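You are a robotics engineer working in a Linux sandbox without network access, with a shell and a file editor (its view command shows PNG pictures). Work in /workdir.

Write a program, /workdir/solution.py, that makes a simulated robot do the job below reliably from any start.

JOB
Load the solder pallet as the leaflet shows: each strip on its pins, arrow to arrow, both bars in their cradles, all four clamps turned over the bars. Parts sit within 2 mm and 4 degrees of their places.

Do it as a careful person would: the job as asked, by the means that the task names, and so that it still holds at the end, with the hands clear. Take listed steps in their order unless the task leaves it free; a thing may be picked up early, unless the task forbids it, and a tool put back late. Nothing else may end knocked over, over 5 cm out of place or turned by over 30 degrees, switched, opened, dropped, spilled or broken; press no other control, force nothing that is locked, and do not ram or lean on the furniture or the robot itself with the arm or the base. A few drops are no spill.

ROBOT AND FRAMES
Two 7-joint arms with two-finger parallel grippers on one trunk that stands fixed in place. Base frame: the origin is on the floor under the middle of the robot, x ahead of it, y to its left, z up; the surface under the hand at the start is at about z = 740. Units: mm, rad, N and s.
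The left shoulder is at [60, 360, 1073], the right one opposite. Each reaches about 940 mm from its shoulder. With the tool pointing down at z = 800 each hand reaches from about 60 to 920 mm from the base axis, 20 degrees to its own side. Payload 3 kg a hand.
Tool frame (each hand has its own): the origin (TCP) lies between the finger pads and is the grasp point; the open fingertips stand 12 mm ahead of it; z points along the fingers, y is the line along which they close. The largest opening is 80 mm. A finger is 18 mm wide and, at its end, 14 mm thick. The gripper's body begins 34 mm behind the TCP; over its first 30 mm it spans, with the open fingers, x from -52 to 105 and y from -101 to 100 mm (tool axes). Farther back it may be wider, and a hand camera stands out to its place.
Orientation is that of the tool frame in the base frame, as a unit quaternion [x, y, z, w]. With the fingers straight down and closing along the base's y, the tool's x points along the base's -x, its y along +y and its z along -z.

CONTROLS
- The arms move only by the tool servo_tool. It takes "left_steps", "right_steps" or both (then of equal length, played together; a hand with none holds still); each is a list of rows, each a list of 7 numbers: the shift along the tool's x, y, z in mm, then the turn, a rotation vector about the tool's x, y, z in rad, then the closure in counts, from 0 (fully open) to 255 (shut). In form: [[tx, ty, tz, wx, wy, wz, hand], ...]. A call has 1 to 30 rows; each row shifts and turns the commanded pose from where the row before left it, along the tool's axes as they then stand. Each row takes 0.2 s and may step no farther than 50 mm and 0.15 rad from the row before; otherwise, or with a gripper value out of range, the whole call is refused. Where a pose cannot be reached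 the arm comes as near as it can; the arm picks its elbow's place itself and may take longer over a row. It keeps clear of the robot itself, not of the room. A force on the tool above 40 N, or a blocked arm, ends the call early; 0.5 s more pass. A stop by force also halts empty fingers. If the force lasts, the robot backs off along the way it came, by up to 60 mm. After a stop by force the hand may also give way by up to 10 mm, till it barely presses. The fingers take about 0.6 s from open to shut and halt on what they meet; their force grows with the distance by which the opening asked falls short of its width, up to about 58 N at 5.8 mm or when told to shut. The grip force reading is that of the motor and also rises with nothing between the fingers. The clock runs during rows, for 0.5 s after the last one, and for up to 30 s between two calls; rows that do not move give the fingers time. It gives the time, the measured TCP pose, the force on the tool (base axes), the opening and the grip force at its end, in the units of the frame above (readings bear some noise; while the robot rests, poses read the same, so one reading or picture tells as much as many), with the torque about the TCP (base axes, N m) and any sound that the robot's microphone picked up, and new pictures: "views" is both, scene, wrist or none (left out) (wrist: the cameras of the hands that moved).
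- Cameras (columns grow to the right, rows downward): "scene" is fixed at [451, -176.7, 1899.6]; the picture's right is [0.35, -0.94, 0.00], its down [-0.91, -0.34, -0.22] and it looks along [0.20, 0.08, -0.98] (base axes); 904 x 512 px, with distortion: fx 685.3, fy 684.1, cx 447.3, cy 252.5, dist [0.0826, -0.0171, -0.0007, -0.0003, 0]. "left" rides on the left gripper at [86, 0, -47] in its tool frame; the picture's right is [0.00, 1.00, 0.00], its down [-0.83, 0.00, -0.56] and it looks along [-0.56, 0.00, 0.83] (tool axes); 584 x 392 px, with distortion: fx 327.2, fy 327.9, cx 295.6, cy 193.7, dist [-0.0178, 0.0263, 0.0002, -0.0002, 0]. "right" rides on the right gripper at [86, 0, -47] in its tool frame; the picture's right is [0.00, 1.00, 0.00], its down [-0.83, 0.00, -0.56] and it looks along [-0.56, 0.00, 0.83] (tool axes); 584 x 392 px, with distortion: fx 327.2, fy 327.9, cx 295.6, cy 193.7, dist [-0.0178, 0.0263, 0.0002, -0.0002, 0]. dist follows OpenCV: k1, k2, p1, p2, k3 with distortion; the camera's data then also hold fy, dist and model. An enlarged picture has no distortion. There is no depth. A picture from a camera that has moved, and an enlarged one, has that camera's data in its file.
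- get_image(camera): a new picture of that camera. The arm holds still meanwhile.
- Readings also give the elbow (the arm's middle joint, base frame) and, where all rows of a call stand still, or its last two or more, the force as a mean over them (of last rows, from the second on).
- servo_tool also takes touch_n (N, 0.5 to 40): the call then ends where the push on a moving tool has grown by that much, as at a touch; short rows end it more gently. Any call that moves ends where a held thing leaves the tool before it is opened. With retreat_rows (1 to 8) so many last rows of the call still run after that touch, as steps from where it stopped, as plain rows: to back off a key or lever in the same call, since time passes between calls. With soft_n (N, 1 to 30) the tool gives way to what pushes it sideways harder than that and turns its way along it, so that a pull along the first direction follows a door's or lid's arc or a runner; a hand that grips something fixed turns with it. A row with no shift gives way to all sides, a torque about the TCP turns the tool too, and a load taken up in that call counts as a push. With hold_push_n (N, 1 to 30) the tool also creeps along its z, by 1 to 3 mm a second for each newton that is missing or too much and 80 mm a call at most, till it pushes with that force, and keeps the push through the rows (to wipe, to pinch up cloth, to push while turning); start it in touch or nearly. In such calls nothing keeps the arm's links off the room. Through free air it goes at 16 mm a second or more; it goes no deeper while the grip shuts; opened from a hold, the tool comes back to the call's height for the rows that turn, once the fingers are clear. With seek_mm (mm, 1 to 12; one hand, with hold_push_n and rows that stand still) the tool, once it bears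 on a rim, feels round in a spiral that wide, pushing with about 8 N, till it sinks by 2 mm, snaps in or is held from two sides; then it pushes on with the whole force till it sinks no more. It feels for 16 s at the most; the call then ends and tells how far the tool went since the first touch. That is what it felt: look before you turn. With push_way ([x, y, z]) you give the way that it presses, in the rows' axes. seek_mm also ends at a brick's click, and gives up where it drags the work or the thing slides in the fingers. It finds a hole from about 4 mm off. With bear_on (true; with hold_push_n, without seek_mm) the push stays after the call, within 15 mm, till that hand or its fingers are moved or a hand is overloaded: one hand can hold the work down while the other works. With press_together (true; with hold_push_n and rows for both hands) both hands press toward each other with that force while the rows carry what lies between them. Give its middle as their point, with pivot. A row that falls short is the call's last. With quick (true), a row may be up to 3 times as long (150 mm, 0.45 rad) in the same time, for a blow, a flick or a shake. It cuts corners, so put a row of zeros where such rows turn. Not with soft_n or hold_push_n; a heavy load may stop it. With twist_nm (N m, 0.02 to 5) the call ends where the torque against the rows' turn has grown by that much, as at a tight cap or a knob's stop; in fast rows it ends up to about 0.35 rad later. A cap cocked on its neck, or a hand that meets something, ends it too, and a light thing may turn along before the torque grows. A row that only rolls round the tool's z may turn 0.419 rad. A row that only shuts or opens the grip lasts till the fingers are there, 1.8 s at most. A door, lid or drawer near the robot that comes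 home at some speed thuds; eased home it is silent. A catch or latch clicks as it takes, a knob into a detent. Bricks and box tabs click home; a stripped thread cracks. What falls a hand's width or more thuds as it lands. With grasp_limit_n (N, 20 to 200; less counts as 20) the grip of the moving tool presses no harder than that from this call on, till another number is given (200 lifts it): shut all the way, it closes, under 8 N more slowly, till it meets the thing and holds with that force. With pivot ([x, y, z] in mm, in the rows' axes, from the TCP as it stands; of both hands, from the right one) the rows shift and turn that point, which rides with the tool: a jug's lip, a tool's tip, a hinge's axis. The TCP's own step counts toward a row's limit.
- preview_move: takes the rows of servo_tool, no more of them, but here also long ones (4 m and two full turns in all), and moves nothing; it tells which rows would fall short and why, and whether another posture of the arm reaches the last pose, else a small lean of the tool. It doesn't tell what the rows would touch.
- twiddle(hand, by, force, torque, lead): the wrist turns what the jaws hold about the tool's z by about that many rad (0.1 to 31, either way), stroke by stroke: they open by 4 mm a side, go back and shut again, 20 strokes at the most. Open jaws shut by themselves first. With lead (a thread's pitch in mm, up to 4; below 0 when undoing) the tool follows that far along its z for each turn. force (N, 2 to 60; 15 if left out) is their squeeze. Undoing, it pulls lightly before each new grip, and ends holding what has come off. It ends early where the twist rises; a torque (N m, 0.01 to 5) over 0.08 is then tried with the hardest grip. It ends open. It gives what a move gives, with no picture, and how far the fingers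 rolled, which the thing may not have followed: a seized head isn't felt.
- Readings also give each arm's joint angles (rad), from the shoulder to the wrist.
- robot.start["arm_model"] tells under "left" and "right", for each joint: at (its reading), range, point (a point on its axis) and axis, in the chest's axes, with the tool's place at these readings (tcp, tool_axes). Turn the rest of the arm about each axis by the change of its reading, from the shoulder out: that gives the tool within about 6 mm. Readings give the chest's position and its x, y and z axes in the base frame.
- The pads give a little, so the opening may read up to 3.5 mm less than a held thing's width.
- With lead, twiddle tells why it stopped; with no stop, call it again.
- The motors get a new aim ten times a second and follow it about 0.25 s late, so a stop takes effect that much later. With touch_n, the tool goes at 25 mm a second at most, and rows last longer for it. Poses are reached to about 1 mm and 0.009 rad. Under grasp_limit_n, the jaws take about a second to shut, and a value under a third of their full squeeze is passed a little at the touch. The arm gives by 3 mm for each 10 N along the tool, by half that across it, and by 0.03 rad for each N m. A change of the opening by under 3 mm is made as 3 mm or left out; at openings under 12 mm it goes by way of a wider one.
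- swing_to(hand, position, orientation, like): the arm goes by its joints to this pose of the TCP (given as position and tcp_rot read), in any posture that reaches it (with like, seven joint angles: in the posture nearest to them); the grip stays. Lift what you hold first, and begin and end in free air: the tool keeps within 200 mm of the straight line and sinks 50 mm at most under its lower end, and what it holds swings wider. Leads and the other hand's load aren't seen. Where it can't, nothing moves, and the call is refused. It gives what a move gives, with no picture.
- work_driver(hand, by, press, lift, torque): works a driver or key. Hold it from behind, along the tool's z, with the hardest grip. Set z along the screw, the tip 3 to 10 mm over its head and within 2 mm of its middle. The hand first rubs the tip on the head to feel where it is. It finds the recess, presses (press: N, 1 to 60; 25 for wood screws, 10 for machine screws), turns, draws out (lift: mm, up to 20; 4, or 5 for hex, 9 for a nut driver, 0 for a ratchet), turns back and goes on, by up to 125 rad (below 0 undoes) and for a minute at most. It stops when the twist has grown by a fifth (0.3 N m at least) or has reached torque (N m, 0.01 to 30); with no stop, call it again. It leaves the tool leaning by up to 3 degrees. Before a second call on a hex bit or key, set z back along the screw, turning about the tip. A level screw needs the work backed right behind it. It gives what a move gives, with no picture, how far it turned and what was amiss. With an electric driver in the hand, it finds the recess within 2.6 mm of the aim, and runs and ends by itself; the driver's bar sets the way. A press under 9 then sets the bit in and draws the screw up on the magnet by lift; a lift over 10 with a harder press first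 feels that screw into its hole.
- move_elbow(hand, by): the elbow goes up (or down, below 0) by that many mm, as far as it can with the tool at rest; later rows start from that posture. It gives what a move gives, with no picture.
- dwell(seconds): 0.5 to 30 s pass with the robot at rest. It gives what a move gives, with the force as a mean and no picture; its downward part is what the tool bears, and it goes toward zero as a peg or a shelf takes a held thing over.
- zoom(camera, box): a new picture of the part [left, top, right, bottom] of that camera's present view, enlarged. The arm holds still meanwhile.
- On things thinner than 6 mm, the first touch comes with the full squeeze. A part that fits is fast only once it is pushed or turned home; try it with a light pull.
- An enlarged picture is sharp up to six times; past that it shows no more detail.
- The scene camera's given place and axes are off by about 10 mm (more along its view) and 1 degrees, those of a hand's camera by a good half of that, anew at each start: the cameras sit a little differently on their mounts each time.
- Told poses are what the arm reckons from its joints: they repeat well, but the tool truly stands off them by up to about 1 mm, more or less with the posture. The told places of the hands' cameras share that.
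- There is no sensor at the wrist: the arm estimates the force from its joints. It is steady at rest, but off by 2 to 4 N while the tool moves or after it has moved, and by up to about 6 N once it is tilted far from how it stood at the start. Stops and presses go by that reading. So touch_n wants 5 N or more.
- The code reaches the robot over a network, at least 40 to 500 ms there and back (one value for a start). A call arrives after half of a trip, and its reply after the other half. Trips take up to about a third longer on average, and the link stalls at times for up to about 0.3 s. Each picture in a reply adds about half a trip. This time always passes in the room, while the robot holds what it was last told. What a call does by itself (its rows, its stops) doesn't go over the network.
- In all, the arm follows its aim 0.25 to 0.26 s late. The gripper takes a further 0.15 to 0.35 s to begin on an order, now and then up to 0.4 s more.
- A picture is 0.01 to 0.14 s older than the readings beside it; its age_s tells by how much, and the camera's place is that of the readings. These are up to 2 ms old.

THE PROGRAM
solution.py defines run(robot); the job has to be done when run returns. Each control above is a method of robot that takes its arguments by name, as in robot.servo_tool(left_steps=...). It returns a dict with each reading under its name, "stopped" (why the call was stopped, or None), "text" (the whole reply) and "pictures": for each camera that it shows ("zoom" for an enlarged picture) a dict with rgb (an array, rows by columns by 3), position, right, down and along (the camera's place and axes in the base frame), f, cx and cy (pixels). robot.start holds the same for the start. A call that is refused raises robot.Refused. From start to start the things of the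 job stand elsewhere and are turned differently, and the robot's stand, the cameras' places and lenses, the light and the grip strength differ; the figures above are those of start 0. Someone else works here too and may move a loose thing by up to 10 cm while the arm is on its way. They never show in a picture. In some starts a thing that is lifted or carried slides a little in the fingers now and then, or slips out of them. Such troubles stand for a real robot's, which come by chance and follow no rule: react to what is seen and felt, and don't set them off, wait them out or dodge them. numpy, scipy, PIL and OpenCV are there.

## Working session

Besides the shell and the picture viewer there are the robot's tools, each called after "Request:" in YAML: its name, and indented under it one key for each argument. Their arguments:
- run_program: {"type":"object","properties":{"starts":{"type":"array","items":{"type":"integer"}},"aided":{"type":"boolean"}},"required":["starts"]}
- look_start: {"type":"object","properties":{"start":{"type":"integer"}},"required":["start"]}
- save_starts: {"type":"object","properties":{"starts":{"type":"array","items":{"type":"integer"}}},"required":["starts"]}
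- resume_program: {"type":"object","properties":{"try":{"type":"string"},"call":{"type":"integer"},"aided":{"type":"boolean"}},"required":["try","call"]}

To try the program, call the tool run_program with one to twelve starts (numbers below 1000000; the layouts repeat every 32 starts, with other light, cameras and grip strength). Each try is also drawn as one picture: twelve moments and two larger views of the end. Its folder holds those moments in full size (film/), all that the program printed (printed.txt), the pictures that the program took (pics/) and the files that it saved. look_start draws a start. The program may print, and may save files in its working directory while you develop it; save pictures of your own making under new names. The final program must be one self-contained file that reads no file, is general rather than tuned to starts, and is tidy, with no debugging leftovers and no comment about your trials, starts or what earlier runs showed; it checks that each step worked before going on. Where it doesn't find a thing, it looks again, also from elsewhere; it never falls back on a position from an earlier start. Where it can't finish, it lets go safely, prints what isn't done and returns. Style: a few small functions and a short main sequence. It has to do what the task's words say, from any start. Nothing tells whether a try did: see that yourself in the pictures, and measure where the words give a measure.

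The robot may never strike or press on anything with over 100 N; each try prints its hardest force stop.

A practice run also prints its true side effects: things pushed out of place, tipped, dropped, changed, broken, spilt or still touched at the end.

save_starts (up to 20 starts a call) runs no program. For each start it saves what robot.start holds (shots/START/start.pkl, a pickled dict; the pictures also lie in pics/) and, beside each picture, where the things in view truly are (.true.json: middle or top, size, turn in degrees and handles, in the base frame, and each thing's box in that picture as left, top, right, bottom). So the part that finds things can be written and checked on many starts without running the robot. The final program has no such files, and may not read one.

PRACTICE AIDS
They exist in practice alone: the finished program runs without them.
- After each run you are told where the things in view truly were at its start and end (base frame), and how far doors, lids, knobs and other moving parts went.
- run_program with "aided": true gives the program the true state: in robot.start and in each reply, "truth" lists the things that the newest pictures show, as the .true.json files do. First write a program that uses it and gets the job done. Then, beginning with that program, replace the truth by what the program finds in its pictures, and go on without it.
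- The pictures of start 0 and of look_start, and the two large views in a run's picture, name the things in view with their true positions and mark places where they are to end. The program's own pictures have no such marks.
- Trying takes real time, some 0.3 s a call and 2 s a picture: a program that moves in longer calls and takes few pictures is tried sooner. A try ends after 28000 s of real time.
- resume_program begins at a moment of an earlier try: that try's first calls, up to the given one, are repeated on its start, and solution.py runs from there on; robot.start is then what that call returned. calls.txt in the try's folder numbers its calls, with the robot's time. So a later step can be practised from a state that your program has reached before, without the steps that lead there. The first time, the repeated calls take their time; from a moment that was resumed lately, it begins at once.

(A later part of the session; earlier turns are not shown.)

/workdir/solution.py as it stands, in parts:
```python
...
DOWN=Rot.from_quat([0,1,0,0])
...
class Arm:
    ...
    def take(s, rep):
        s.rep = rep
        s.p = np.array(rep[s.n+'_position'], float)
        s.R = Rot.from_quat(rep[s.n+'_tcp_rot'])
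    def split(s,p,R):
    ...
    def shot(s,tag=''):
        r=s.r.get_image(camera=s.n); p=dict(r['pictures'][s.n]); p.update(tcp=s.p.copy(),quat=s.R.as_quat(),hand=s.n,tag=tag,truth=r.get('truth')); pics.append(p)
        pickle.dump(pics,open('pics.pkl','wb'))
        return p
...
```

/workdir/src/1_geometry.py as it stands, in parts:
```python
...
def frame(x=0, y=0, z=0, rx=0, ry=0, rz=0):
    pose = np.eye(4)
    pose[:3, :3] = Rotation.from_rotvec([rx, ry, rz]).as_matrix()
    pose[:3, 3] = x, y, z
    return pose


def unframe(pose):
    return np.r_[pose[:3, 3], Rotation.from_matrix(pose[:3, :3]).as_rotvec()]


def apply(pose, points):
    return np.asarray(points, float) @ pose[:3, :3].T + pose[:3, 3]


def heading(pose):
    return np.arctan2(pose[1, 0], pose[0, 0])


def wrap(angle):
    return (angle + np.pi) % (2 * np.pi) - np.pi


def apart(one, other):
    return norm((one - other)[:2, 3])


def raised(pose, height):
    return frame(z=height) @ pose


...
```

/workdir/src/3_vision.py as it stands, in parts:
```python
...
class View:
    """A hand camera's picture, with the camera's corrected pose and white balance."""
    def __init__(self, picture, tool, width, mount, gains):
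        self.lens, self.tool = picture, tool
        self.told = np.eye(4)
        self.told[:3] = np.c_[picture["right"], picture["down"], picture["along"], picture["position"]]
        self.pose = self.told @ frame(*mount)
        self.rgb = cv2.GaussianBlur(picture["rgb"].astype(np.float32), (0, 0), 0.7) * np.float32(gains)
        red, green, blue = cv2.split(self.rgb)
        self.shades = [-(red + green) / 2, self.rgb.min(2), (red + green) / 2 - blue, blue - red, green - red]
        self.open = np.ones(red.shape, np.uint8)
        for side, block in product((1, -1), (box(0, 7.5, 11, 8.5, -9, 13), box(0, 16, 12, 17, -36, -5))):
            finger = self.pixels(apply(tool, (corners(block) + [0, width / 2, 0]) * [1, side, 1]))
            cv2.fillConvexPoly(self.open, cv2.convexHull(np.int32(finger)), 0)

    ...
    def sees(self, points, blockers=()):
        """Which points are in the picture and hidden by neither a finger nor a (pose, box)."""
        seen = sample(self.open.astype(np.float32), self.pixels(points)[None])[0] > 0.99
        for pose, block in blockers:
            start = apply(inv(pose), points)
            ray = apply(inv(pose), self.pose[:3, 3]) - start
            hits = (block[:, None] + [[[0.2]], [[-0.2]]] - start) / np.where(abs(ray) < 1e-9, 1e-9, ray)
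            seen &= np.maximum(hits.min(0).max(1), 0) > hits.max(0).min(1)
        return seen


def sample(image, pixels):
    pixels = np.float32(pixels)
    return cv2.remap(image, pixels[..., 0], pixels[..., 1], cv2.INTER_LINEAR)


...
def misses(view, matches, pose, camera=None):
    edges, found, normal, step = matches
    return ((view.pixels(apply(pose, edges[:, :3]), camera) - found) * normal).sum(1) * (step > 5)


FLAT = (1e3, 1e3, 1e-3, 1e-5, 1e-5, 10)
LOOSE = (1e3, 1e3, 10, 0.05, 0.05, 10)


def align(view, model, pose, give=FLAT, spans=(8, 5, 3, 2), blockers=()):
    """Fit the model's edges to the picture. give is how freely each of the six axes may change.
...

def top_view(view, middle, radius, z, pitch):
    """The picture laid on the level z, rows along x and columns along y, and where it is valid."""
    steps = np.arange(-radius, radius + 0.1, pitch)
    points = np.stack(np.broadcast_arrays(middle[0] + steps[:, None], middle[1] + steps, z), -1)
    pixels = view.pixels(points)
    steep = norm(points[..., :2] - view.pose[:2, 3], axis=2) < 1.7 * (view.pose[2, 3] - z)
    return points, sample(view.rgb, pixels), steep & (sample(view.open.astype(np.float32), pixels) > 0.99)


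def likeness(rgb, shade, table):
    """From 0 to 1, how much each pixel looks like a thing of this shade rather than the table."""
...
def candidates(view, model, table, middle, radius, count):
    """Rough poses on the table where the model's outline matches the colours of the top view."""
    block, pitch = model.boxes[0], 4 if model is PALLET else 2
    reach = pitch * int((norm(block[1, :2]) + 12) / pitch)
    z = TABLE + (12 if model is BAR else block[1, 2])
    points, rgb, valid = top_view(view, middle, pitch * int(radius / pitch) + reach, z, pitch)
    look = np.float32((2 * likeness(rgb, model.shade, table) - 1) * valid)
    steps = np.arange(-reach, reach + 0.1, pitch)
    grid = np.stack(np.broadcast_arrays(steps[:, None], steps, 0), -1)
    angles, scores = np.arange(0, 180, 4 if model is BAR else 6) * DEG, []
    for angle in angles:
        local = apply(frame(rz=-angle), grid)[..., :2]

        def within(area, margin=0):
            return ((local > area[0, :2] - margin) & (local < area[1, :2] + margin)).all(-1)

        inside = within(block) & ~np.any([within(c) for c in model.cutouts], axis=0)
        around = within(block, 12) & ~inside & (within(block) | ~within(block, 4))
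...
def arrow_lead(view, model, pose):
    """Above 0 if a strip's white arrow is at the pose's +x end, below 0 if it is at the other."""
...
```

View /workdir/pics/m.png

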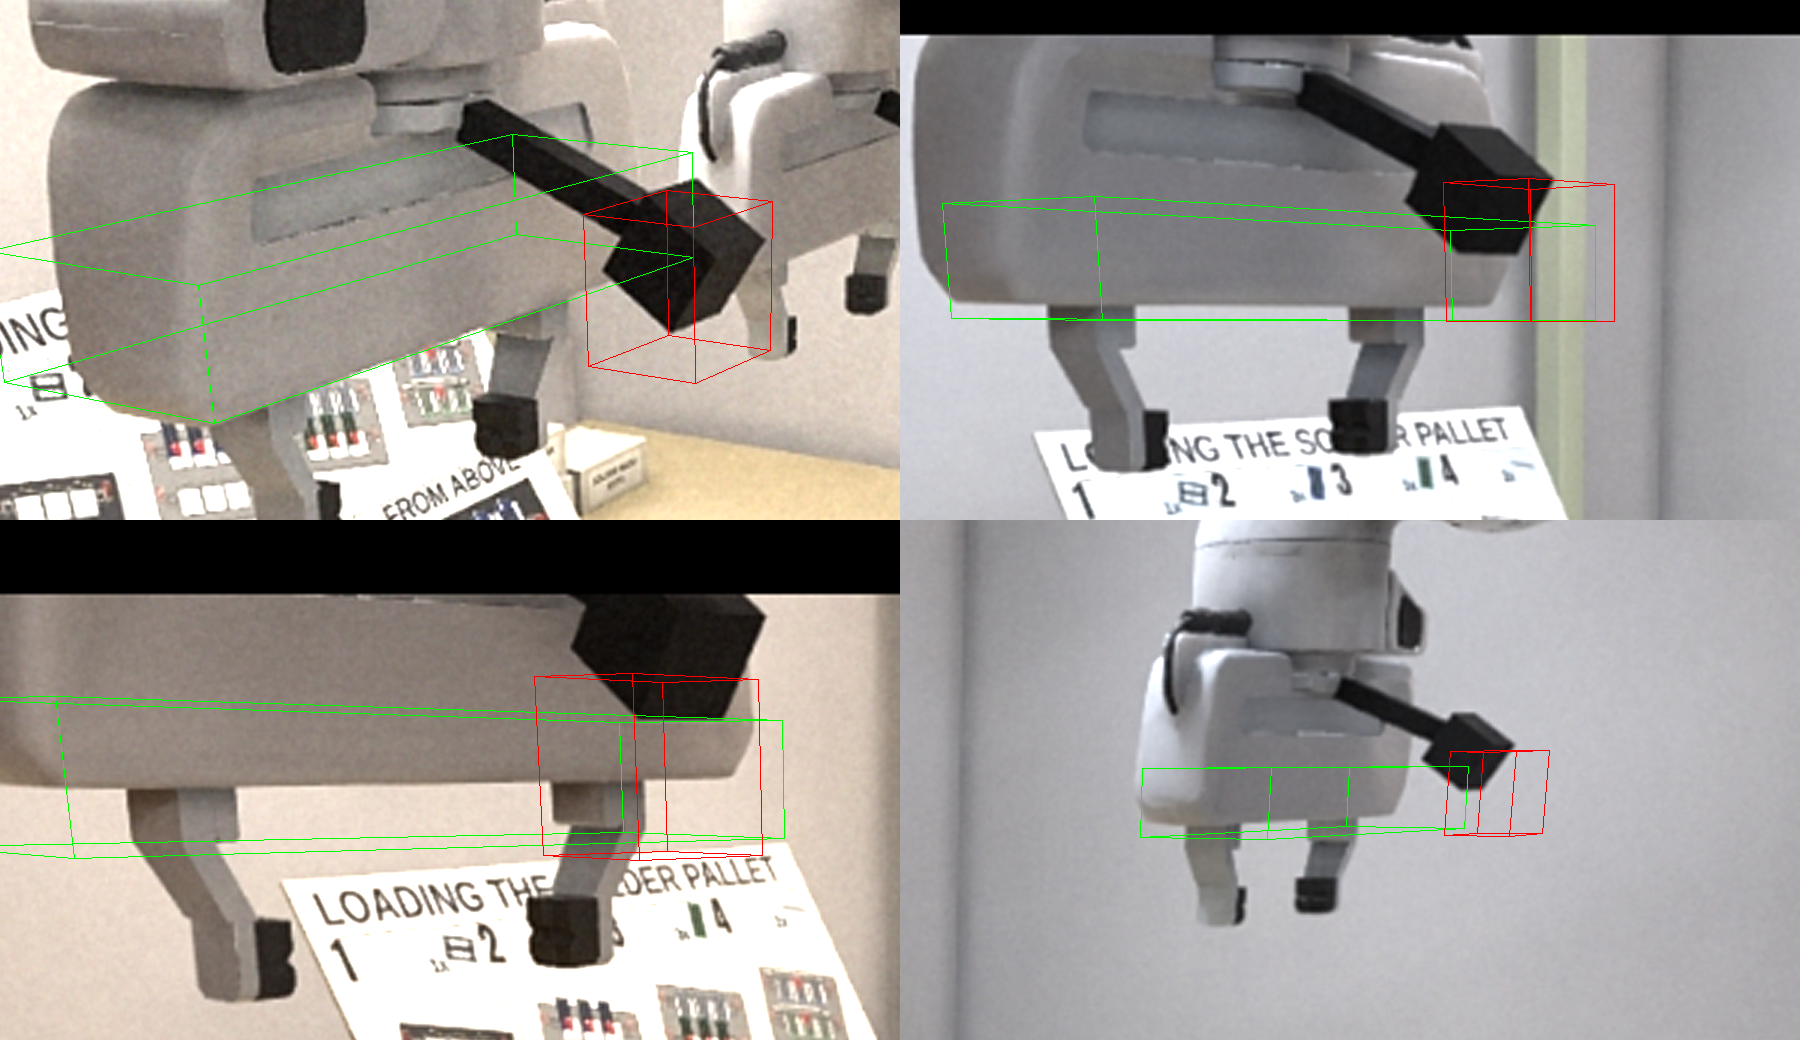

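```bash
cd /workdir; cat > src/2_models.py <<'E'

# ---------------------------------------------------------------- the things of the job

DARK, WHITE, YELLOW, BLUE, GREEN, RED = range(6)


@dataclass(eq=False)
class Model:
    """Edge rows: point, normal away from the shade, depth of the wall below, shade, fine or not."""
    name: str
    shade: int
    edges: np.ndarray
    boxes: list
    cutouts: list = field(default_factory=list)


@dataclass(eq=False)
class Part:
    model: Model
    pose: np.ndarray


def box(x, y, half_x, half_y, low, high):
    return np.array([[x - half_x, y - half_y, low], [x + half_x, y + half_y, high]], float)


def corners(block):
    return np.array(list(product(*block.T)))


def underside(block, pitch):
    xs, ys = (np.linspace(low, high, int((high - low) / pitch) + 2) for low, high in block.T[:2])
    return np.array(list(product(xs, ys, block[:1, 2])))


def polygon(points, z, shade, step, wall=0, fine=False, hollow=False):
    points, rows = np.array(points, float), []
    for start, end in zip(points, np.roll(points, -1, 0)):
        length = norm(end - start)
        normal = np.array([end[1] - start[1], start[0] - end[0]]) / length * (-1 if hollow else 1)
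        count = max(1, round(length / step))
        rows += [[*(start + (end - start) * (i + 0.5) / count), z, *normal, wall, shade, fine]
                 for i in range(count)]
    return rows


def rim(block, shade, step, **kind):
    (x0, y0, _), (x1, y1, z) = block
    return polygon([(x0, y0), (x1, y0), (x1, y1), (x0, y1)], z, shade, step, **kind)


def ring(x, y, z, radius):
    return [[x + radius * np.cos(a), y + radius * np.sin(a), z, np.cos(a), np.sin(a), 0, YELLOW, True]
            for a in np.arange(12) * 30 * DEG]


ROWS, COLUMNS = (60, -60), (58, 0, -58)
PLATE, CRADLE_FLOOR = 12.0, 19.0
HOLES = np.array([[-42, 0, 9.2], [42, -9, 9.2]])
BOARD, SOCKETS = box(0, 0, 46, 17, 9.2, 10.5), box(0, 0, 35.5, 10.8, 10.5, 16)
BAR_FOOT, BAR_RIB = box(0, 0, 106, 6.8, 0, 4.6), box(0, 0, 75.2, 6.8, 4.6, 18.5)
WING = box(0, 0, 14, 3.5, 28, 46)
CLAMPS = [(x, side) for side in (-1, 1) for x in ROWS]
CLAMP_Y = 119


def pallet_model():
    plate = box(0, 0, 122, 138, 0, PLATE)
    edges, windows = rim(plate, DARK, 12, wall=PLATE), []
    for x, y in product(ROWS, COLUMNS):
        windows.append(box(x, y, 38, 27, 0, PLATE))
        edges += rim(windows[-1], DARK, 18, wall=PLATE, hollow=True)
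        edges += polygon([(x + 47.5, y + 0.5), (x + 53.5, y + 6), (x + 47.5, y + 11.5)],
                         PLATE, WHITE, 3, fine=True)
        for dx, dy, _ in HOLES:
            edges += ring(x + dx, y + dy, PLATE, 3.5)
    wings = [box(x, side * CLAMP_Y, 14, 14, PLATE, WING[1, 2]) for x, side in CLAMPS]
    tongues = [box(x + 10, side * CLAMP_Y, 17, 6, PLATE, WING[0, 2]) for x, side in CLAMPS]
    cradles = [box(x, side * 99, 12, 11, PLATE, 24) for x, side in CLAMPS]
    return Model("pallet", DARK, np.array(edges), [plate] + wings + tongues + cradles, windows)


def strip_model(name, shade):
    edges = rim(BOARD, shade, 3, wall=1.3)
    for x, y in product((np.arange(10) - 4.5) * 7.3, (7.2, -7.2)):
        edges += rim(box(x, y, 1.6, 2.25, 12, 16), WHITE, 3.5, fine=True, hollow=True)
    return Model(name, shade, np.array(edges), [BOARD, SOCKETS])


def bar_model():
    edges = rim(BAR_RIB, WHITE, 3) + [e for e in rim(BAR_FOOT, WHITE, 3) if abs(e[0]) > 78]
    return Model("bar", WHITE, np.array(edges), [BAR_FOOT, BAR_RIB])


PALLET, BAR = pallet_model(), bar_model()
BLUE_STRIP, GREEN_STRIP = strip_model("blue strip", BLUE), strip_model("green strip", GREEN)
CLAMP = Model("clamp", RED, np.array([e for e in rim(WING, RED, 1.5, wall=17) if abs(e[0]) < 12]), [WING])

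# Where each part belongs, in the pallet's frame and in the leaflet's order.
SEATS = [Part(model, frame(x, y, PLATE - BOARD[0, 2]))
         for model, x in zip((BLUE_STRIP, GREEN_STRIP), ROWS) for y in COLUMNS]
SEATS += [Part(BAR, frame(x, 0, CRADLE_FLOOR, rz=90 * DEG)) for x in ROWS]

E
python3 - <<'E'
s=open('/workdir/src/3_vision.py').read()
s=s.replace("""        self.shades = [-(red + green) / 2, self.rgb.min(2), (red + green) / 2 - blue, blue - red, green - red]
""","""        self.shades = [-(red + green) / 2, self.rgb.min(2), (red + green) / 2 - blue,
                       blue - red, green - red, red - green]
""")
s=s.replace('''def top_view(view, middle, radius, z, pitch):
    """The picture laid on the level z, rows along x and columns along y, and where it is valid."""
    steps = np.arange(-radius, radius + 0.1, pitch)
    points = np.stack(np.broadcast_arrays(middle[0] + steps[:, None], middle[1] + steps, z), -1)
    pixels = view.pixels(points)
    steep = norm(points[..., :2] - view.pose[:2, 3], axis=2) < 1.7 * (view.pose[2, 3] - z)
    return points, sample(view.rgb, pixels), steep & (sample(view.open.astype(np.float32), pixels) > 0.99)
''','''def level_grid(xs, ys, z):
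    return np.stack(np.broadcast_arrays(xs[:, None], ys, z), -1)


def top_view(view, points):
    """The picture's colours at a level grid of points, and which of them it shows."""
    pixels, ray = view.pixels(points), view.pose[:3, 3] - points
    steep = norm(ray[..., :2], axis=2) < 1.7 * ray[..., 2]
    return sample(view.rgb, pixels), steep & (sample(view.open, pixels) > 0.99)


def table_like(rgb, table):
    tint = np.log((rgb + 3) / table)
    return (np.ptp(tint, axis=-1) < 0.15) & (tint[..., 1] > -1)


def table_colour(view, table):
    """The table's colour as bright as this picture shows it."""
    bare = view.rgb[table_like(view.rgb, table)]
    return np.median(bare, 0) if len(bare) > 5000 else table
''')
s=s.replace("""    points, rgb, valid = top_view(view, middle, pitch * int(radius / pitch) + reach, z, pitch)
    look = np.float32((2 * likeness(rgb, model.shade, table) - 1) * valid)
    steps = np.arange(-reach, reach + 0.1, pitch)
    grid = np.stack(np.broadcast_arrays(steps[:, None], steps, 0), -1)
""","""    steps = np.arange(-radius - reach, radius + reach + 0.1, pitch)
    points = level_grid(middle[0] + steps, middle[1] + steps, z)
    rgb, valid = top_view(view, points)
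    look = np.float32((2 * likeness(rgb, model.shade, table) - 1) * valid)
    steps = np.arange(-reach, reach + 0.1, pitch)
    grid = level_grid(steps, steps, 0)
""")
s=s.replace("self.open = np.ones(red.shape, np.uint8)","self.open = np.ones_like(red)").replace("self.open.astype(np.float32)","self.open")
s+='''
def evidence(fit):
    """The summed contrast of the edges that fit."""
    return 0 if fit[2] is None else fit[2][3].sum()


def find_pallet(view, middle, radius, blockers=()):
    """The pallet's best fit anywhere near middle, with height and tilt left loose, or None."""
    table = np.percentile(view.rgb.reshape(-1, 3), 70, axis=0)
    fits = [align(view, PALLET, rough @ turn, LOOSE, (10, 6, 3, 2), blockers)
            for rough in candidates(view, PALLET, table, middle, radius, 2) for turn in (np.eye(4), HALF_TURN)]
    fits = [fit for fit in fits if fit[1] > 0.4 and fit[2][0][:, 7].sum() >= 25]
    return max(fits, key=lambda fit: fit[2][3] @ fit[2][0][:, 7], default=None)


def find_parts(view, model, table, middle, radius, blockers=()):
    """(evidence, pose) of each part of this kind that lies on the table near middle."""
    found, table = [], table_colour(view, table)
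    for rough in candidates(view, model, table, middle, radius, 5):
        scale = view.lens["f"] / norm(rough[:3, 3] - view.pose[:3, 3])
        pose, share, matches = align(view, model, rough, FLAT, (max(8 * scale, 6), 5, 3, 2), blockers)
        if share > 0.6 and (matches[0][:, 7] == 0).sum() > 0.3 * (model.edges[:, 7] == 0).sum():
            if model is not BAR and arrow_lead(view, model, pose) < 0:
                pose = pose @ HALF_TURN
            found.append((share * (matches[0][:, 7] == 0).sum() * scale, pose))
    return found


def find_held(view, model, expected):
    """The pose of the part in the fingers, which may have slid or swung there, or None."""
    pivot = inv(expected) @ view.tool
    fits = []
    for slide, swing in product((0, -6, 6), (0, -8, 8, -16, 16)):
        start = view.tool @ frame(x=slide, ry=swing * DEG) @ inv(pivot)
        fits.append(align(view, model, start, HELD, (20, 10, 4, 2)))
        if fits[0][1] > 0.85:
            break
    pose, share, _ = max(fits, key=evidence)
    return pose if share > 0.6 else None

'''
s=s.replace("LOOSE = (1e3, 1e3, 10, 0.05, 0.05, 10)\n","LEVEL = (1e3, 1e3, 0.5, 1e-3, 1e-3, 10)\nLOOSE = (1e3, 1e3, 10, 0.05, 0.05, 10)\nHELD = (20, 1, 5, 0.005, 0.2, 0.02)\n")
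open('/workdir/src/3_vision.py','w').write(s)
E
cat > src/4_arm.py <<'E'

# ---------------------------------------------------------------- one arm

UPPER_ARM, FOREARM, WRIST_OFFSET, WRIST_LENGTH = 326.6, 392.8, 88, 207
MAX_STRETCH, MAX_ROLL = 712, 150 * DEG
CAMERA = frame(86, 0, -47, ry=-34.2 * DEG)
# Points on the gripper's body and camera that come nearest to things, in the tool frame.
HAND = np.vstack([underside(box(0, 0, 33, 102, -34, 0), 14), underside(box(85, 0, 12, 16, -37, 0), 12),
                  corners(box(27, 0, 79, 16, -100, -55)), corners(box(0, 0, 33, 102, -100, -60))])


def fingers(opening):
    right = np.vstack([underside(box(0, 7.5, 9, 7.5, 12, 0), 8), underside(box(0, 20, 10, 6, -8, 0), 10)])
    right[:, 1] += opening / 2
    return np.vstack([right, right * [1, -1, 1]])


class Arm:
    """Moves one hand along straight lines. aim is the commanded pose, pose the measured one."""

    def __init__(self, robot, hand):
        self.robot, self.hand, self.side = robot, hand, 1 if hand == "left" else -1
        self.shoulder = np.add(robot.start["chest position"], robot.start["arm_model"][hand]["point"][0])
        self.rest = frame(380, self.side * 430, 1050) @ DOWN
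        self.mount, self.gains, self.table = np.zeros(6), np.ones(3), None
        self.read(robot.start)
        self.aim, self.opening = self.pose, 80

    def read(self, reply):
        turn = Rotation.from_quat(reply[self.hand + "_tcp_rot"]).as_rotvec()
        self.pose = frame(*reply[self.hand + "_position"], *turn)
        self.width, self.force = reply[self.hand + "_width"], np.array(reply[self.hand + "_force"])

    def look(self):
        picture = self.robot.get_image(camera=self.hand)["pictures"][self.hand]
        return View(picture, self.pose, self.width, self.mount, self.gains)

    def bearing(self, pose):
        return np.arctan2(pose[1, 3] - self.shoulder[1], pose[0, 3] - self.shoulder[0])

    def split(self, pose):
        """Place, lean and yaw of a tool pose; the yaw is the one within the last joint's range."""
        axis = np.cross([0, 0, -1], pose[:3, 2])
        lean = axis * np.arctan2(norm(axis), -pose[2, 2]) / max(norm(axis), 1e-9)
        middle = self.bearing(pose) - self.side * 45 * DEG
        return np.r_[pose[:3, 3], lean[:2], middle + wrap(heading(frame(0, 0, 0, *-lean) @ pose @ DOWN) - middle)]

    def stretch(self, pose):
        """How far from the shoulder the wrist has to be."""
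        reach = pose[:3, 3] - WRIST_LENGTH * pose[:3, 2] - self.shoulder
        along = reach @ pose[:3, 2]
        return np.hypot(np.sqrt(reach @ reach - along ** 2) - WRIST_OFFSET, along)

    def reaches(self, pose, slack=0):
        if not 260 < self.stretch(pose) < MAX_STRETCH + slack or self.side * pose[1, 3] < -260 - slack:
            return False
        return abs(self.split(pose)[5] - self.bearing(pose) + self.side * 45 * DEG) < MAX_ROLL + slack * DEG

    def path(self, stops, step):
        poses = [stops[0]]
        for start, end in zip(stops, stops[1:]):
            start, end = self.split(start), self.split(end)
            count = int(max(norm((end - start)[:3]) / step, norm((end - start)[3:]) / 0.12)) + 1
            poses += [frame(*q[:5]) @ frame(rz=q[5]) @ DOWN for q in np.linspace(start, end, count + 1)[1:]]
        return poses

    def move(self, *stops, step=45, opening=None, **options):
        """Go through the stops; False if the arm was stopped or ended far from the last one."""
        self.opening = self.opening if opening is None else opening
        poses = self.path([self.aim, *stops, stops[-1]], step)
        rows = [[*map(float, unframe(inv(a) @ b)), 255 * (1 - self.opening / 80)] for a, b in zip(poses, poses[1:])]
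        for first in range(0, len(rows), 30):
            reply = self.robot.servo_tool(**{self.hand + "_steps": rows[first:first + 30]}, **options)
            self.read(reply)
            if reply["stopped"]:
                break
        miss = unframe(inv(stops[-1]) @ self.pose)
        arrived = not reply["stopped"] and norm(miss[:3]) < 7 and norm(miss[3:]) < 5 * DEG
        self.aim = stops[-1] if arrived else self.pose
        return arrived

    def settle(self, goal, points, tolerance):
        """In free air, take up the arm's own error until these tool points are over their places."""
        for _ in range(5):
            miss = abs(apply(self.pose, points) - apply(goal, points))
            if norm(miss[:, :2], axis=1).max() < tolerance and miss[:, 2].mean() < 0.8:
                return
            self.aim = self.pose
            self.move(goal, step=10)

    def jaws(self, opening):
        self.opening = opening
        self.read(self.robot.servo_tool(**{self.hand + "_steps": [[0, 0, 0, 0, 0, 0, 255 * (1 - opening / 80)]]}))

E
cat > src/5_bench.py <<'E'

# ---------------------------------------------------------------- the bench and the way over it

CELL = 3
CELLS = level_grid(np.arange(150, 1300, CELL), np.arange(-1000, 800, CELL), TABLE)


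class Unfinished(Exception):
    """The job cannot be carried on."""


def cell_of(points):
    index = np.rint((points[..., :2] - CELLS[0, 0, :2]) / CELL).astype(int)
    return np.clip(index, 0, np.array(CELLS.shape[:2]) - 1)


def lookup(layer, points):
    return layer[tuple(cell_of(points).T)]


def paint(layer, pose, block, margin):
    """Raise the layer to the box's top, over its footprint and a margin around it."""
    points = apply(pose, corners(block + [[-margin, -margin, 0], [margin, margin, 0]]))
    mask = cv2.fillConvexPoly(np.zeros(layer.shape, np.uint8), cv2.convexHull(np.int32(cell_of(points)[:, ::-1])), 1)
    np.maximum(layer, points[:, 2].max(), out=layer, where=mask > 0)


def clearance(heights, pose, points):
    points = apply(pose, points)
    return (points[:, 2] - lookup(heights, points)).min()


class Bench:
    """What is known of the table: the pallet's pose, the loose parts and the filled seats."""

    def __init__(self, robot):
        self.arms = [Arm(robot, "right"), Arm(robot, "left")]
        self.pallet, self.loose, self.filled = None, [], []
        self.bare = np.zeros(CELLS.shape[:2], bool)
        self.backdrop = np.full(CELLS.shape[:2], TABLE)

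    def loaded(self):
        return [(self.pallet @ seat.pose, block) for seat in self.filled for block in seat.model.boxes]

    def solids(self, without=None):
        loose = [(part.pose, block) for part in self.loose if part is not without for block in part.model.boxes]
        return loose + self.loaded() + [(self.pallet, block) for block in PALLET.boxes]

    def heights(self, without=None, margin=3):
        """The top of everything but one part, for each cell."""
        layer = self.backdrop.copy()
        for pose, block in self.solids(without) if self.pallet is not None else ():
            paint(layer, pose, block, margin)
        return layer


def travel(bench, arm, goal, load=np.zeros((0, 3)), opening=None):
    """Go up, over everything and down to the goal, after the other arm has made way."""
    for other in bench.arms:
        if other is not arm and goal is not arm.rest and apart(other.pose, other.rest) > 30:
            travel(bench, other, other.rest)
    heights, shape = bench.heights(), np.vstack([HAND, fingers(arm.width), load])

    def above(pose, level, pull):
        inward = frame(rz=arm.bearing(pose))[:2, 0] * -min(pull, max(arm.stretch(pose) - 450, 0))
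        return frame(*inward, max(TABLE + level - apply(pose, shape)[:, 2].min(), 0)) @ pose

    for level, pull in product((62, 120, 200), (0, 80, 160, 240)):
        stops = [above(arm.aim, level, 0), above(arm.aim, level, pull), above(goal, level, pull), above(goal, level, 0)]
        if all(arm.stretch(pose) < MAX_STRETCH + 5 and clearance(heights, pose, shape) > 5
               for pose in arm.path(stops, 30)[1:-1]):
            break
    return arm.move(*stops, goal, opening=opening, step=35 if len(load) else 45)


def vantage(bench, arm, target, height, turn=0, pitch=10):
    """A pose from which the camera faces the target from this height, near this turn and pitch."""
    heights = bench.heights()
    choices = product(range(-180, 181, 15), range(-35, 31, 5), (0, 60, 120))
    for t, p, back in sorted(choices, key=lambda c: abs(c[0] - turn) + 3 * abs(c[1] - pitch) + 2 * c[2]):
        bearing = frame(rz=arm.bearing(target))
        pose = bearing @ frame(rz=t * DEG) @ DOWN @ frame(ry=p * DEG)
        camera = pose @ CAMERA
        pose[:3, 3] = target[:3, 3] + camera[:3, 2] * height / camera[2, 2] - camera[:3, 3] - back * bearing[:3, 0]
        if arm.reaches(pose, -8) and clearance(heights, pose, np.vstack([HAND, fingers(80)])) > 25:
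            return pose
    return None


def look_at(bench, arm, target, height, turn=0, pitch=10):
    pose = vantage(bench, arm, target, height, turn, pitch)
    if pose is not None:
        travel(bench, arm, pose, opening=80)
    return arm.look()


def nearest_arm(bench, pose):
    return min(bench.arms, key=lambda arm: norm(pose[:2, 3] - arm.shoulder[:2]))


# ---------------------------------------------------------------- looking around

def level_pose(pose, z):
    return frame(pose[0, 3], pose[1, 3], z, rz=heading(pose))


def search_pallet(bench):
    """Look for the pallet where it was last seen, then all over the table."""
    places = [frame(x, y, TABLE) for x in (680, 520) for y in (-150, 200, -450)]
    for place in ([] if bench.pallet is None else [bench.pallet]) + places:
        view = look_at(bench, nearest_arm(bench, place), place, 380)
        fit = find_pallet(view, place[:2, 3], 320)
        if fit:
            bench.pallet = level_pose(fit[0], TABLE if bench.pallet is None else bench.pallet[2, 3])
            return view
    raise Unfinished("the pallet was not found")


def track_pallet(bench, view, blockers=()):
    """The pallet's pose as this picture shows it, or None if it is not where it was."""
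    pose, share, matches = align(view, PALLET, bench.pallet, LEVEL, (10, 6, 3, 2), bench.loaded() + list(blockers))
    if share < 0.45 or matches[0][:, 7].sum() < 8:
        return None
    bench.pallet = level_pose(pose, bench.pallet[2, 3])
    return pose


def calibrate(bench, arm):
    """Find the camera's true mount and white balance from several views of the empty pallet."""
    for _ in range(3):
        sights = []
        for height, turn, pitch in ((230, 0, 25), (200, 75 * arm.side, 10), (170, 0, -10),
                                    (200, -70 * arm.side, 10), (230, -150 * arm.side, 20), (170, -20 * arm.side, 10)):
            view = look_at(bench, arm, bench.pallet, height, turn, pitch)
            fit = find_pallet(view, bench.pallet[:2, 3], 140)
            if fit:
                sights.append((view, tuple(m[fit[2][0][:, 7] > 0] for m in fit[2]), fit[0]))
        sights = [sight for sight in sights if apart(sight[2], sights[-1][2]) < 30]
        if len(sights) >= 4 and fit_mount(bench, arm, sights) < 1.0:
            view = sights[0][0]
            plate, table = (np.median(sample(view.rgb, view.pixels(apply(sights[0][2], [points])))[0], 0)
                            for points in ([(x, y, PLATE) for x in (-25, 0, 25) for y in (-120, -100, 100, 120)],
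                                           [(x + dx, y, 0) for x in ROWS for dx in (-12, 0) for y in COLUMNS]))
            arm.gains = plate.mean() / plate
            arm.table = table * arm.gains
            return
        search_pallet(bench)
    raise Unfinished(f"the {arm.hand} camera could not be calibrated")


def fit_mount(bench, arm, sights):
    """Fit the mount and the pallet's pose to the views' marks; returns the error in pixels."""
    start = level_pose(sights[-1][2], bench.pallet[2, 3])
    give = np.array([10, 10, 15, 0.03, 0.03, 0.03, 1e3, 1e3, 0.5, 0.002, 0.002, 10])

    def errors(x):
        return np.concatenate([misses(view, marks, start @ frame(*x[6:]), view.told @ frame(*x[:6])) * 0.3
                               for view, marks, _ in sights] + [x / give])

    fit = least_squares(errors, np.zeros(12), x_scale=give.clip(0, 1))
    error = fit.fun[:-12].std() / 0.3
    if error < 1.0:
        pallet = start @ frame(*fit.x[6:])
        arm.mount, bench.pallet = fit.x[:6], level_pose(pallet, pallet[2, 3])
    return error


def on_table(bench, pose):
    return level_pose(pose, bench.pallet[2, 3])


def loose_parts(bench, arm, view, model, middle, radius):
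    found = find_parts(view, model, arm.table, middle, radius, bench.pallet[2, 3], bench.loaded())
    return [(score, pose) for score, pose in found
            if all(apart(pose, bench.pallet @ seat.pose) > 6 for seat in SEATS)]


def survey(bench):
    """Find the loose parts, the bare table and what stands behind the pallet."""
    wanted = [seat.model for seat in SEATS if seat not in bench.filled]
    sightings, seen = [], np.zeros_like(bench.bare)
    bench.bare = seen.copy()
    wide = [(0, y, 400) for y in (-350, -120, 120, 350)]
    close = [(x, y, 300) for y in (440, 240, 50, -50, -240, -440) for x in (-130, 130)]
    for count, (x, y, height) in enumerate(wide + close, 1):
        place = bench.pallet @ frame(x, y)
        arm = bench.arms[y > 0]
        view = look_at(bench, arm, place, height)
        rgb, valid = top_view(view, CELLS)
        seen |= valid
        bench.bare |= valid & table_like(rgb, table_colour(view, arm.table))
        sightings += [(score, Part(model, pose)) for model in set(wanted)
                      for score, pose in loose_parts(bench, arm, view, model, place[:2, 3], 380)]
        bench.loose = []
        for _, part in sorted(sightings, key=lambda sighting: -sighting[0]):
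            if all(apart(part.pose, other.pose) > 25 for other in bench.loose):
                bench.loose.append(part)
        if count >= len(wide):
            map_backdrop(bench, seen)
            if all(sum(part.model is model for part in bench.loose) >= wanted.count(model) for model in wanted):
                return


def map_backdrop(bench, seen):
    """Take whatever is behind the pallet, and neither table nor part, to rise like the leaflet."""
    known = np.zeros(seen.shape)
    for pose, block in bench.solids():
        paint(known, pose, block, 14)
    behind = CELLS[..., 0] > bench.pallet[0, 3] + 125
    standing = cv2.morphologyEx(np.uint8(seen & ~bench.bare & behind & (known == 0)), cv2.MORPH_OPEN, np.ones((9, 9)))
    depth = np.maximum.accumulate(cv2.dilate(standing, np.ones((1, 7))), 0).cumsum(0) * CELL
    bench.backdrop = TABLE + np.minimum(2.0 * depth, 280)

E
python3 - <<'E'
s=open('/workdir/src/3_vision.py').read()
s=s.replace("def find_parts(view, model, table, middle, radius, blockers=()):","def find_parts(view, model, table, middle, radius, z, blockers=()):")
s=s.replace("align(view, model, rough, FLAT, (max(8","align(view, model, raised(rough, z - TABLE), FLAT, (max(8")
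open('/workdir/src/3_vision.py','w').write(s)
E
cat > src/9_dev.py <<'E'

# ================= development logging
import pickle as _pk, time as _tm, traceback as _tb
_LOG=open('log.txt','w'); _PICS=[]; _DEPTH=[0]; _ST={}
def _fmt(v):
    if isinstance(v,np.ndarray) and v.shape==(4,4):
        z=np.degrees(np.arccos(np.clip(abs(v[2,2]),0,1)))
        return '[%.1f %.1f %.1f h%.1f t%.1f]'%(*v[:3,3],np.degrees(heading(v if v[2,2]>0 else v@DOWN)),z)
    if isinstance(v,np.ndarray): return str(v.round(2).tolist()) if v.size<13 else ''
    if isinstance(v,Part): return v.model.name+_fmt(v.pose)
    if isinstance(v,Model): return v.name
    if isinstance(v,Arm): return v.hand
    if isinstance(v,(Bench,View)): return ''
    if isinstance(v,(list,tuple)): return '('+' '.join(_fmt(x) for x in v[:9])+')'
    if isinstance(v,float): return '%.2f'%v
    return str(v)
def _log(*a): _LOG.write('  '*_DEPTH[0]+' '.join(_fmt(x) for x in a)+'\n'); _LOG.flush()
def _trace(name,enter=True):
    if name not in globals(): return
    f=globals()[name]
    def g(*a,**k):
        if enter: _log('>'+name,*a)
        _DEPTH[0]+=1; t=_tm.process_time()
        try: r=f(*a,**k)
        finally: _DEPTH[0]-=1
        _log('<'+name,r,'%.1fs'%(_tm.process_time()-t)); return r
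    globals()[name]=g
for _n in ('calibrate','survey','pick','seat_part','put_down','drag','close_clamp','load','search_pallet','inspect','recover','turn_over'): _trace(_n)
for _n in ('fit_mount','track_pallet','find_held','plan_direct','plan_staging','plan_drag','clamp_angle','is_seated','spot','plan_turn'): _trace(_n,False)
_look=Arm.look
def _look2(self):
    v=_look(self); b=_ST.get('bench'); 
    _PICS.append(dict(pic=v.lens,tool=v.tool,width=self.width,mount=self.mount,gains=self.gains,table=self.table,hand=self.hand,pallet=b.pallet,filled=[SEATS.index(s) for s in b.filled],tag='/'.join(f.name for f in _tb.extract_stack()[:-1] if f.name not in('g','run','_run','<module>'))[-60:],truth=_ST.get('truth')))
    _log('pic',len(_PICS)-1); return v
Arm.look=_look2
_binit=Bench.__init__
def _binit2(self,robot): _ST['bench']=self; _binit(self,robot)
Bench.__init__=_binit2
class _Robot:
    def __init__(s,r): s.r=r; s.start=r.start; s.Refused=r.Refused; s.n=0; _ST['truth']=r.start.get('truth')
    def __getattr__(s,n):
        def f(**k):
            rep=getattr(s.r,n)(**k); s.n+=1
            if rep.get('truth'): _ST['truth']=rep['truth']
            if n!='get_image' and n!='preview_move':
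                h='left' if 'left_steps' in k or k.get('hand')=='left' else 'right'
                a=[x for x in _ST['bench'].arms if x.hand==h][0]
                T=frame(*rep[h+'_position'],*Rotation.from_quat(rep[h+'_tcp_rot']).as_rotvec())
                snd=[l for l in rep['text'].split('\n') if 'sound' in l or 'heard' in l]
                _log('.%d'%s.n,h[0],T,'w',rep[h+'_width'],'F',str(rep[h+'_force']),'j',str([round(x,1) for x in rep[h+'_joint angles']]),'t',rep['clock'],('STOP '+rep['stopped'][:110]) if rep['stopped'] else '',*snd)
            return rep
        return f
_run=run
def run(robot):
    try: _run(_Robot(robot))
    except Exception: _log(_tb.format_exc()); raise
    finally:
        b=_ST['bench']; _log('END',*b.loose)
        _pk.dump(dict(pics=_PICS,bare=b.bare,backdrop=b.backdrop,loose=[(p.model.name,p.pose) for p in b.loose],pallet=b.pallet,mount=[a.mount for a in b.arms]),open('pics.pkl','wb'))
E
cat > src/8_main.py <<'E'

def run(robot):
    bench = Bench(robot)
    search_pallet(bench)
    for arm in bench.arms[::-1]:
        calibrate(bench, arm)
    survey(bench)
E
cat > build.sh <<'E'
#!/bin/bash
cd /workdir
if [ "$1" = final ]; then cat src/[1-8]_*.py > solution.py; else cat src/[1-9]_*.py > solution.py; fi
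python3 -c "import ast;ast.parse(open('solution.py').read())" && wc -l solution.py
E
chmod +x build.sh; ./build.sh
```

```text
758 solution.py
```

Request:
run_program:
  starts: [38,52,49]

```text
start 38: the program ran to its end; ended at 88 s after 38 calls; force stops 0; side effects: none; picture: runs/008_start38/film.png
truly, at the start (base frame, mm): green socket strip middle [792.0, 70.0, 748.0], turned -61.0 degrees; green socket strip middle [742.0, -393.0, 748.0], turned 67.0 degrees; green socket strip middle [904.0, 105.0, 748.0], turned 7.0 degrees; blue socket strip middle [761.0, -589.0, 748.0], turned -21.0 degrees; blue socket strip middle [828.0, 223.0, 748.0], turned -111.0 degrees; blue socket strip middle [608.0, -391.0, 748.0], turned -34.0 degrees; hold-down bar middle [646.0, 195.0, 749.0], turned 35.0 degrees; hold-down bar middle [818.0, -484.0, 749.0], turned 174.0 degrees; front left turn clamp middle [708.0, -51.0, 774.0], turned to 0.0 degrees (shut 0.0, open 90.0); front right turn clamp middle [708.0, -289.0, 774.0], turned to 0.0 degrees (shut 0.0, open 90.0); black solder pallet middle [765.0, -170.0, 752.0], turned -90.0 degrees; back left turn clamp middle [828.0, -51.0, 774.0], turned to 0.0 degrees (shut 0.0, open 90.0); back right turn clamp middle [828.0, -289.0, 774.0], turned to 0.0 degrees (shut 0.0, open 90.0)
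truly, at the end (base frame, mm): green socket strip middle [792.0, 70.0, 748.0], turned -61.0 degrees; green socket strip middle [742.0, -393.0, 748.0], turned 67.0 degrees; green socket strip middle [904.0, 105.0, 748.0], turned 7.0 degrees; blue socket strip middle [761.0, -589.0, 748.0], turned -21.0 degrees; blue socket strip middle [828.0, 223.0, 748.0], turned -111.0 degrees; blue socket strip middle [608.0, -391.0, 748.0], turned -34.0 degrees; hold-down bar middle [646.0, 195.0, 749.0], turned 35.0 degrees; hold-down bar middle [818.0, -484.0, 749.0], turned 174.0 degrees; front left turn clamp middle [708.0, -51.0, 774.0], turned to 0.0 degrees (shut 0.0, open 90.0); back left turn clamp middle [828.0, -51.0, 774.0], turned to 0.0 degrees (shut 0.0, open 90.0)
truly, parts that move: front left turn clamp turns from 0 (shut) to 90 (open) degrees: 0 at the start, 0 to 0 on the way, 0 at the end; front right turn clamp turns from 0 (shut) to 90 (open) degrees: 0 at the start, 0 to 0 on the way, 0 at the end; back left turn clamp turns from 0 (shut) to 90 (open) degrees: 0 at the start, 0 to 0 on the way, 0 at the end; back right turn clamp turns from 0 (shut) to 90 (open) degrees: 0 at the start, 0 to 0 on the way, 0 at the end

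start 52: the program ran to its end; ended at 89 s after 38 calls; force stops 0; side effects: none; picture: runs/008_start52/film.png
truly, at the start (base frame, mm): green socket strip middle [752.0, 296.0, 748.0], turned -19.0 degrees; green socket strip middle [804.0, -422.0, 748.0], turned -165.0 degrees; green socket strip middle [583.0, 100.0, 748.0], turned -109.0 degrees; blue socket strip middle [738.0, -391.0, 748.0], turned 179.0 degrees; blue socket strip middle [740.0, 67.0, 748.0], turned -99.0 degrees; blue socket strip middle [500.0, -212.0, 748.0], turned 3.0 degrees; hold-down bar middle [831.0, 17.0, 749.0], turned -84.0 degrees; hold-down bar middle [614.0, -501.0, 749.0], turned -39.0 degrees; front right turn clamp middle [608.0, -239.0, 774.0], turned to 0.0 degrees (shut 0.0, open 90.0); back right turn clamp middle [728.0, -239.0, 774.0], turned to 0.0 degrees (shut 0.0, open 90.0); black solder pallet middle [665.0, -120.0, 752.0], turned -90.0 degrees; front left turn clamp middle [608.0, -1.0, 774.0], turned to 0.0 degrees (shut 0.0, open 90.0); back left turn clamp middle [728.0, -1.0, 774.0], turned to 0.0 degrees (shut 0.0, open 90.0); leaflet middle [970.0, -90.0, 873.0], turned -91.0 degrees
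truly, at the end (base frame, mm): green socket strip middle [752.0, 296.0, 748.0], turned -19.0 degrees; green socket strip middle [804.0, -422.0, 748.0], turned -165.0 degrees; green socket strip middle [583.0, 100.0, 748.0], turned -109.0 degrees; blue socket strip middle [738.0, -391.0, 748.0], turned 179.0 degrees; blue socket strip middle [740.0, 67.0, 748.0], turned -99.0 degrees; blue socket strip middle [500.0, -212.0, 748.0], turned 3.0 degrees; hold-down bar middle [831.0, 17.0, 749.0], turned -84.0 degrees; hold-down bar middle [614.0, -501.0, 749.0], turned -39.0 degrees; front left turn clamp middle [608.0, -1.0, 774.0], turned to 0.0 degrees (shut 0.0, open 90.0); front right turn clamp middle [608.0, -239.0, 774.0], turned to 0.0 degrees (shut 0.0, open 90.0); back left turn clamp middle [728.0, -1.0, 774.0], turned to 0.0 degrees (shut 0.0, open 90.0)
truly, parts that move: front right turn clamp turns from 0 (shut) to 90 (open) degrees: 0 at the start, 0 to 0 on the way, 0 at the end; back right turn clamp turns from 0 (shut) to 90 (open) degrees: 0 at the start, 0 to 0 on the way, 0 at the end; front left turn clamp turns from 0 (shut) to 90 (open) degrees: 0 at the start, 0 to 0 on the way, 0 at the end; back left turn clamp turns from 0 (shut) to 90 (open) degrees: 0 at the start, 0 to 0 on the way, 0 at the end

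start 49: the program ran to its end; ended at 93 s after 38 calls; force stops 0; side effects: none; picture: runs/008_start49/film.png
truly, at the start (base frame, mm): green socket strip middle [556.0, 65.0, 748.0], turned 40.0 degrees; green socket strip middle [749.0, -500.0, 748.0], turned 112.0 degrees; green socket strip middle [806.0, 29.0, 748.0], turned 64.0 degrees; blue socket strip middle [928.0, -506.0, 748.0], turned -35.0 degrees; blue socket strip middle [704.0, 216.0, 748.0], turned -33.0 degrees; blue socket strip middle [736.0, -390.0, 748.0], turned -59.0 degrees; hold-down bar middle [875.0, 144.0, 749.0], turned 164.0 degrees; hold-down bar middle [668.0, -611.0, 749.0], turned -12.0 degrees; front right turn clamp middle [658.0, -289.0, 774.0], turned to 0.0 degrees (shut 0.0, open 90.0); front left turn clamp middle [658.0, -51.0, 774.0], turned to 0.0 degrees (shut 0.0, open 90.0); black solder pallet middle [715.0, -170.0, 752.0], turned -90.0 degrees; back right turn clamp middle [778.0, -289.0, 774.0], turned to 0.0 degrees (shut 0.0, open 90.0); back left turn clamp middle [778.0, -51.0, 774.0], turned to 0.0 degrees (shut 0.0, open 90.0)
truly, at the end (base frame, mm): green socket strip middle [556.0, 65.0, 748.0], turned 40.0 degrees; green socket strip middle [749.0, -500.0, 748.0], turned 112.0 degrees; green socket strip middle [806.0, 29.0, 748.0], turned 64.0 degrees; blue socket strip middle [928.0, -506.0, 748.0], turned -35.0 degrees; blue socket strip middle [704.0, 216.0, 748.0], turned -33.0 degrees; blue socket strip middle [736.0, -390.0, 748.0], turned -59.0 degrees; hold-down bar middle [875.0, 144.0, 749.0], turned 164.0 degrees; hold-down bar middle [668.0, -611.0, 749.0], turned -12.0 degrees; front left turn clamp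 middle [658.0, -51.0, 774.0], turned to 0.0 degrees (shut 0.0, open 90.0); front right turn clamp middle [658.0, -289.0, 774.0], turned to 0.0 degrees (shut 0.0, open 90.0); back left turn clamp middle [778.0, -51.0, 774.0], turned to 0.0 degrees (shut 0.0, open 90.0)
truly, parts that move: front right turn clamp turns from 0 (shut) to 90 (open) degrees: 0 at the start, 0 to 0 on the way, 0 at the end; front left turn clamp turns from 0 (shut) to 90 (open) degrees: 0 at the start, 0 to 0 on the way, 0 at the end; back right turn clamp turns from 0 (shut) to 90 (open) degrees: 0 at the start, 0 to 0 on the way, 0 at the end; back left turn clamp turns from 0 (shut) to 90 (open) degrees: 0 at the start, 0 to 0 on the way, 0 at the end
```

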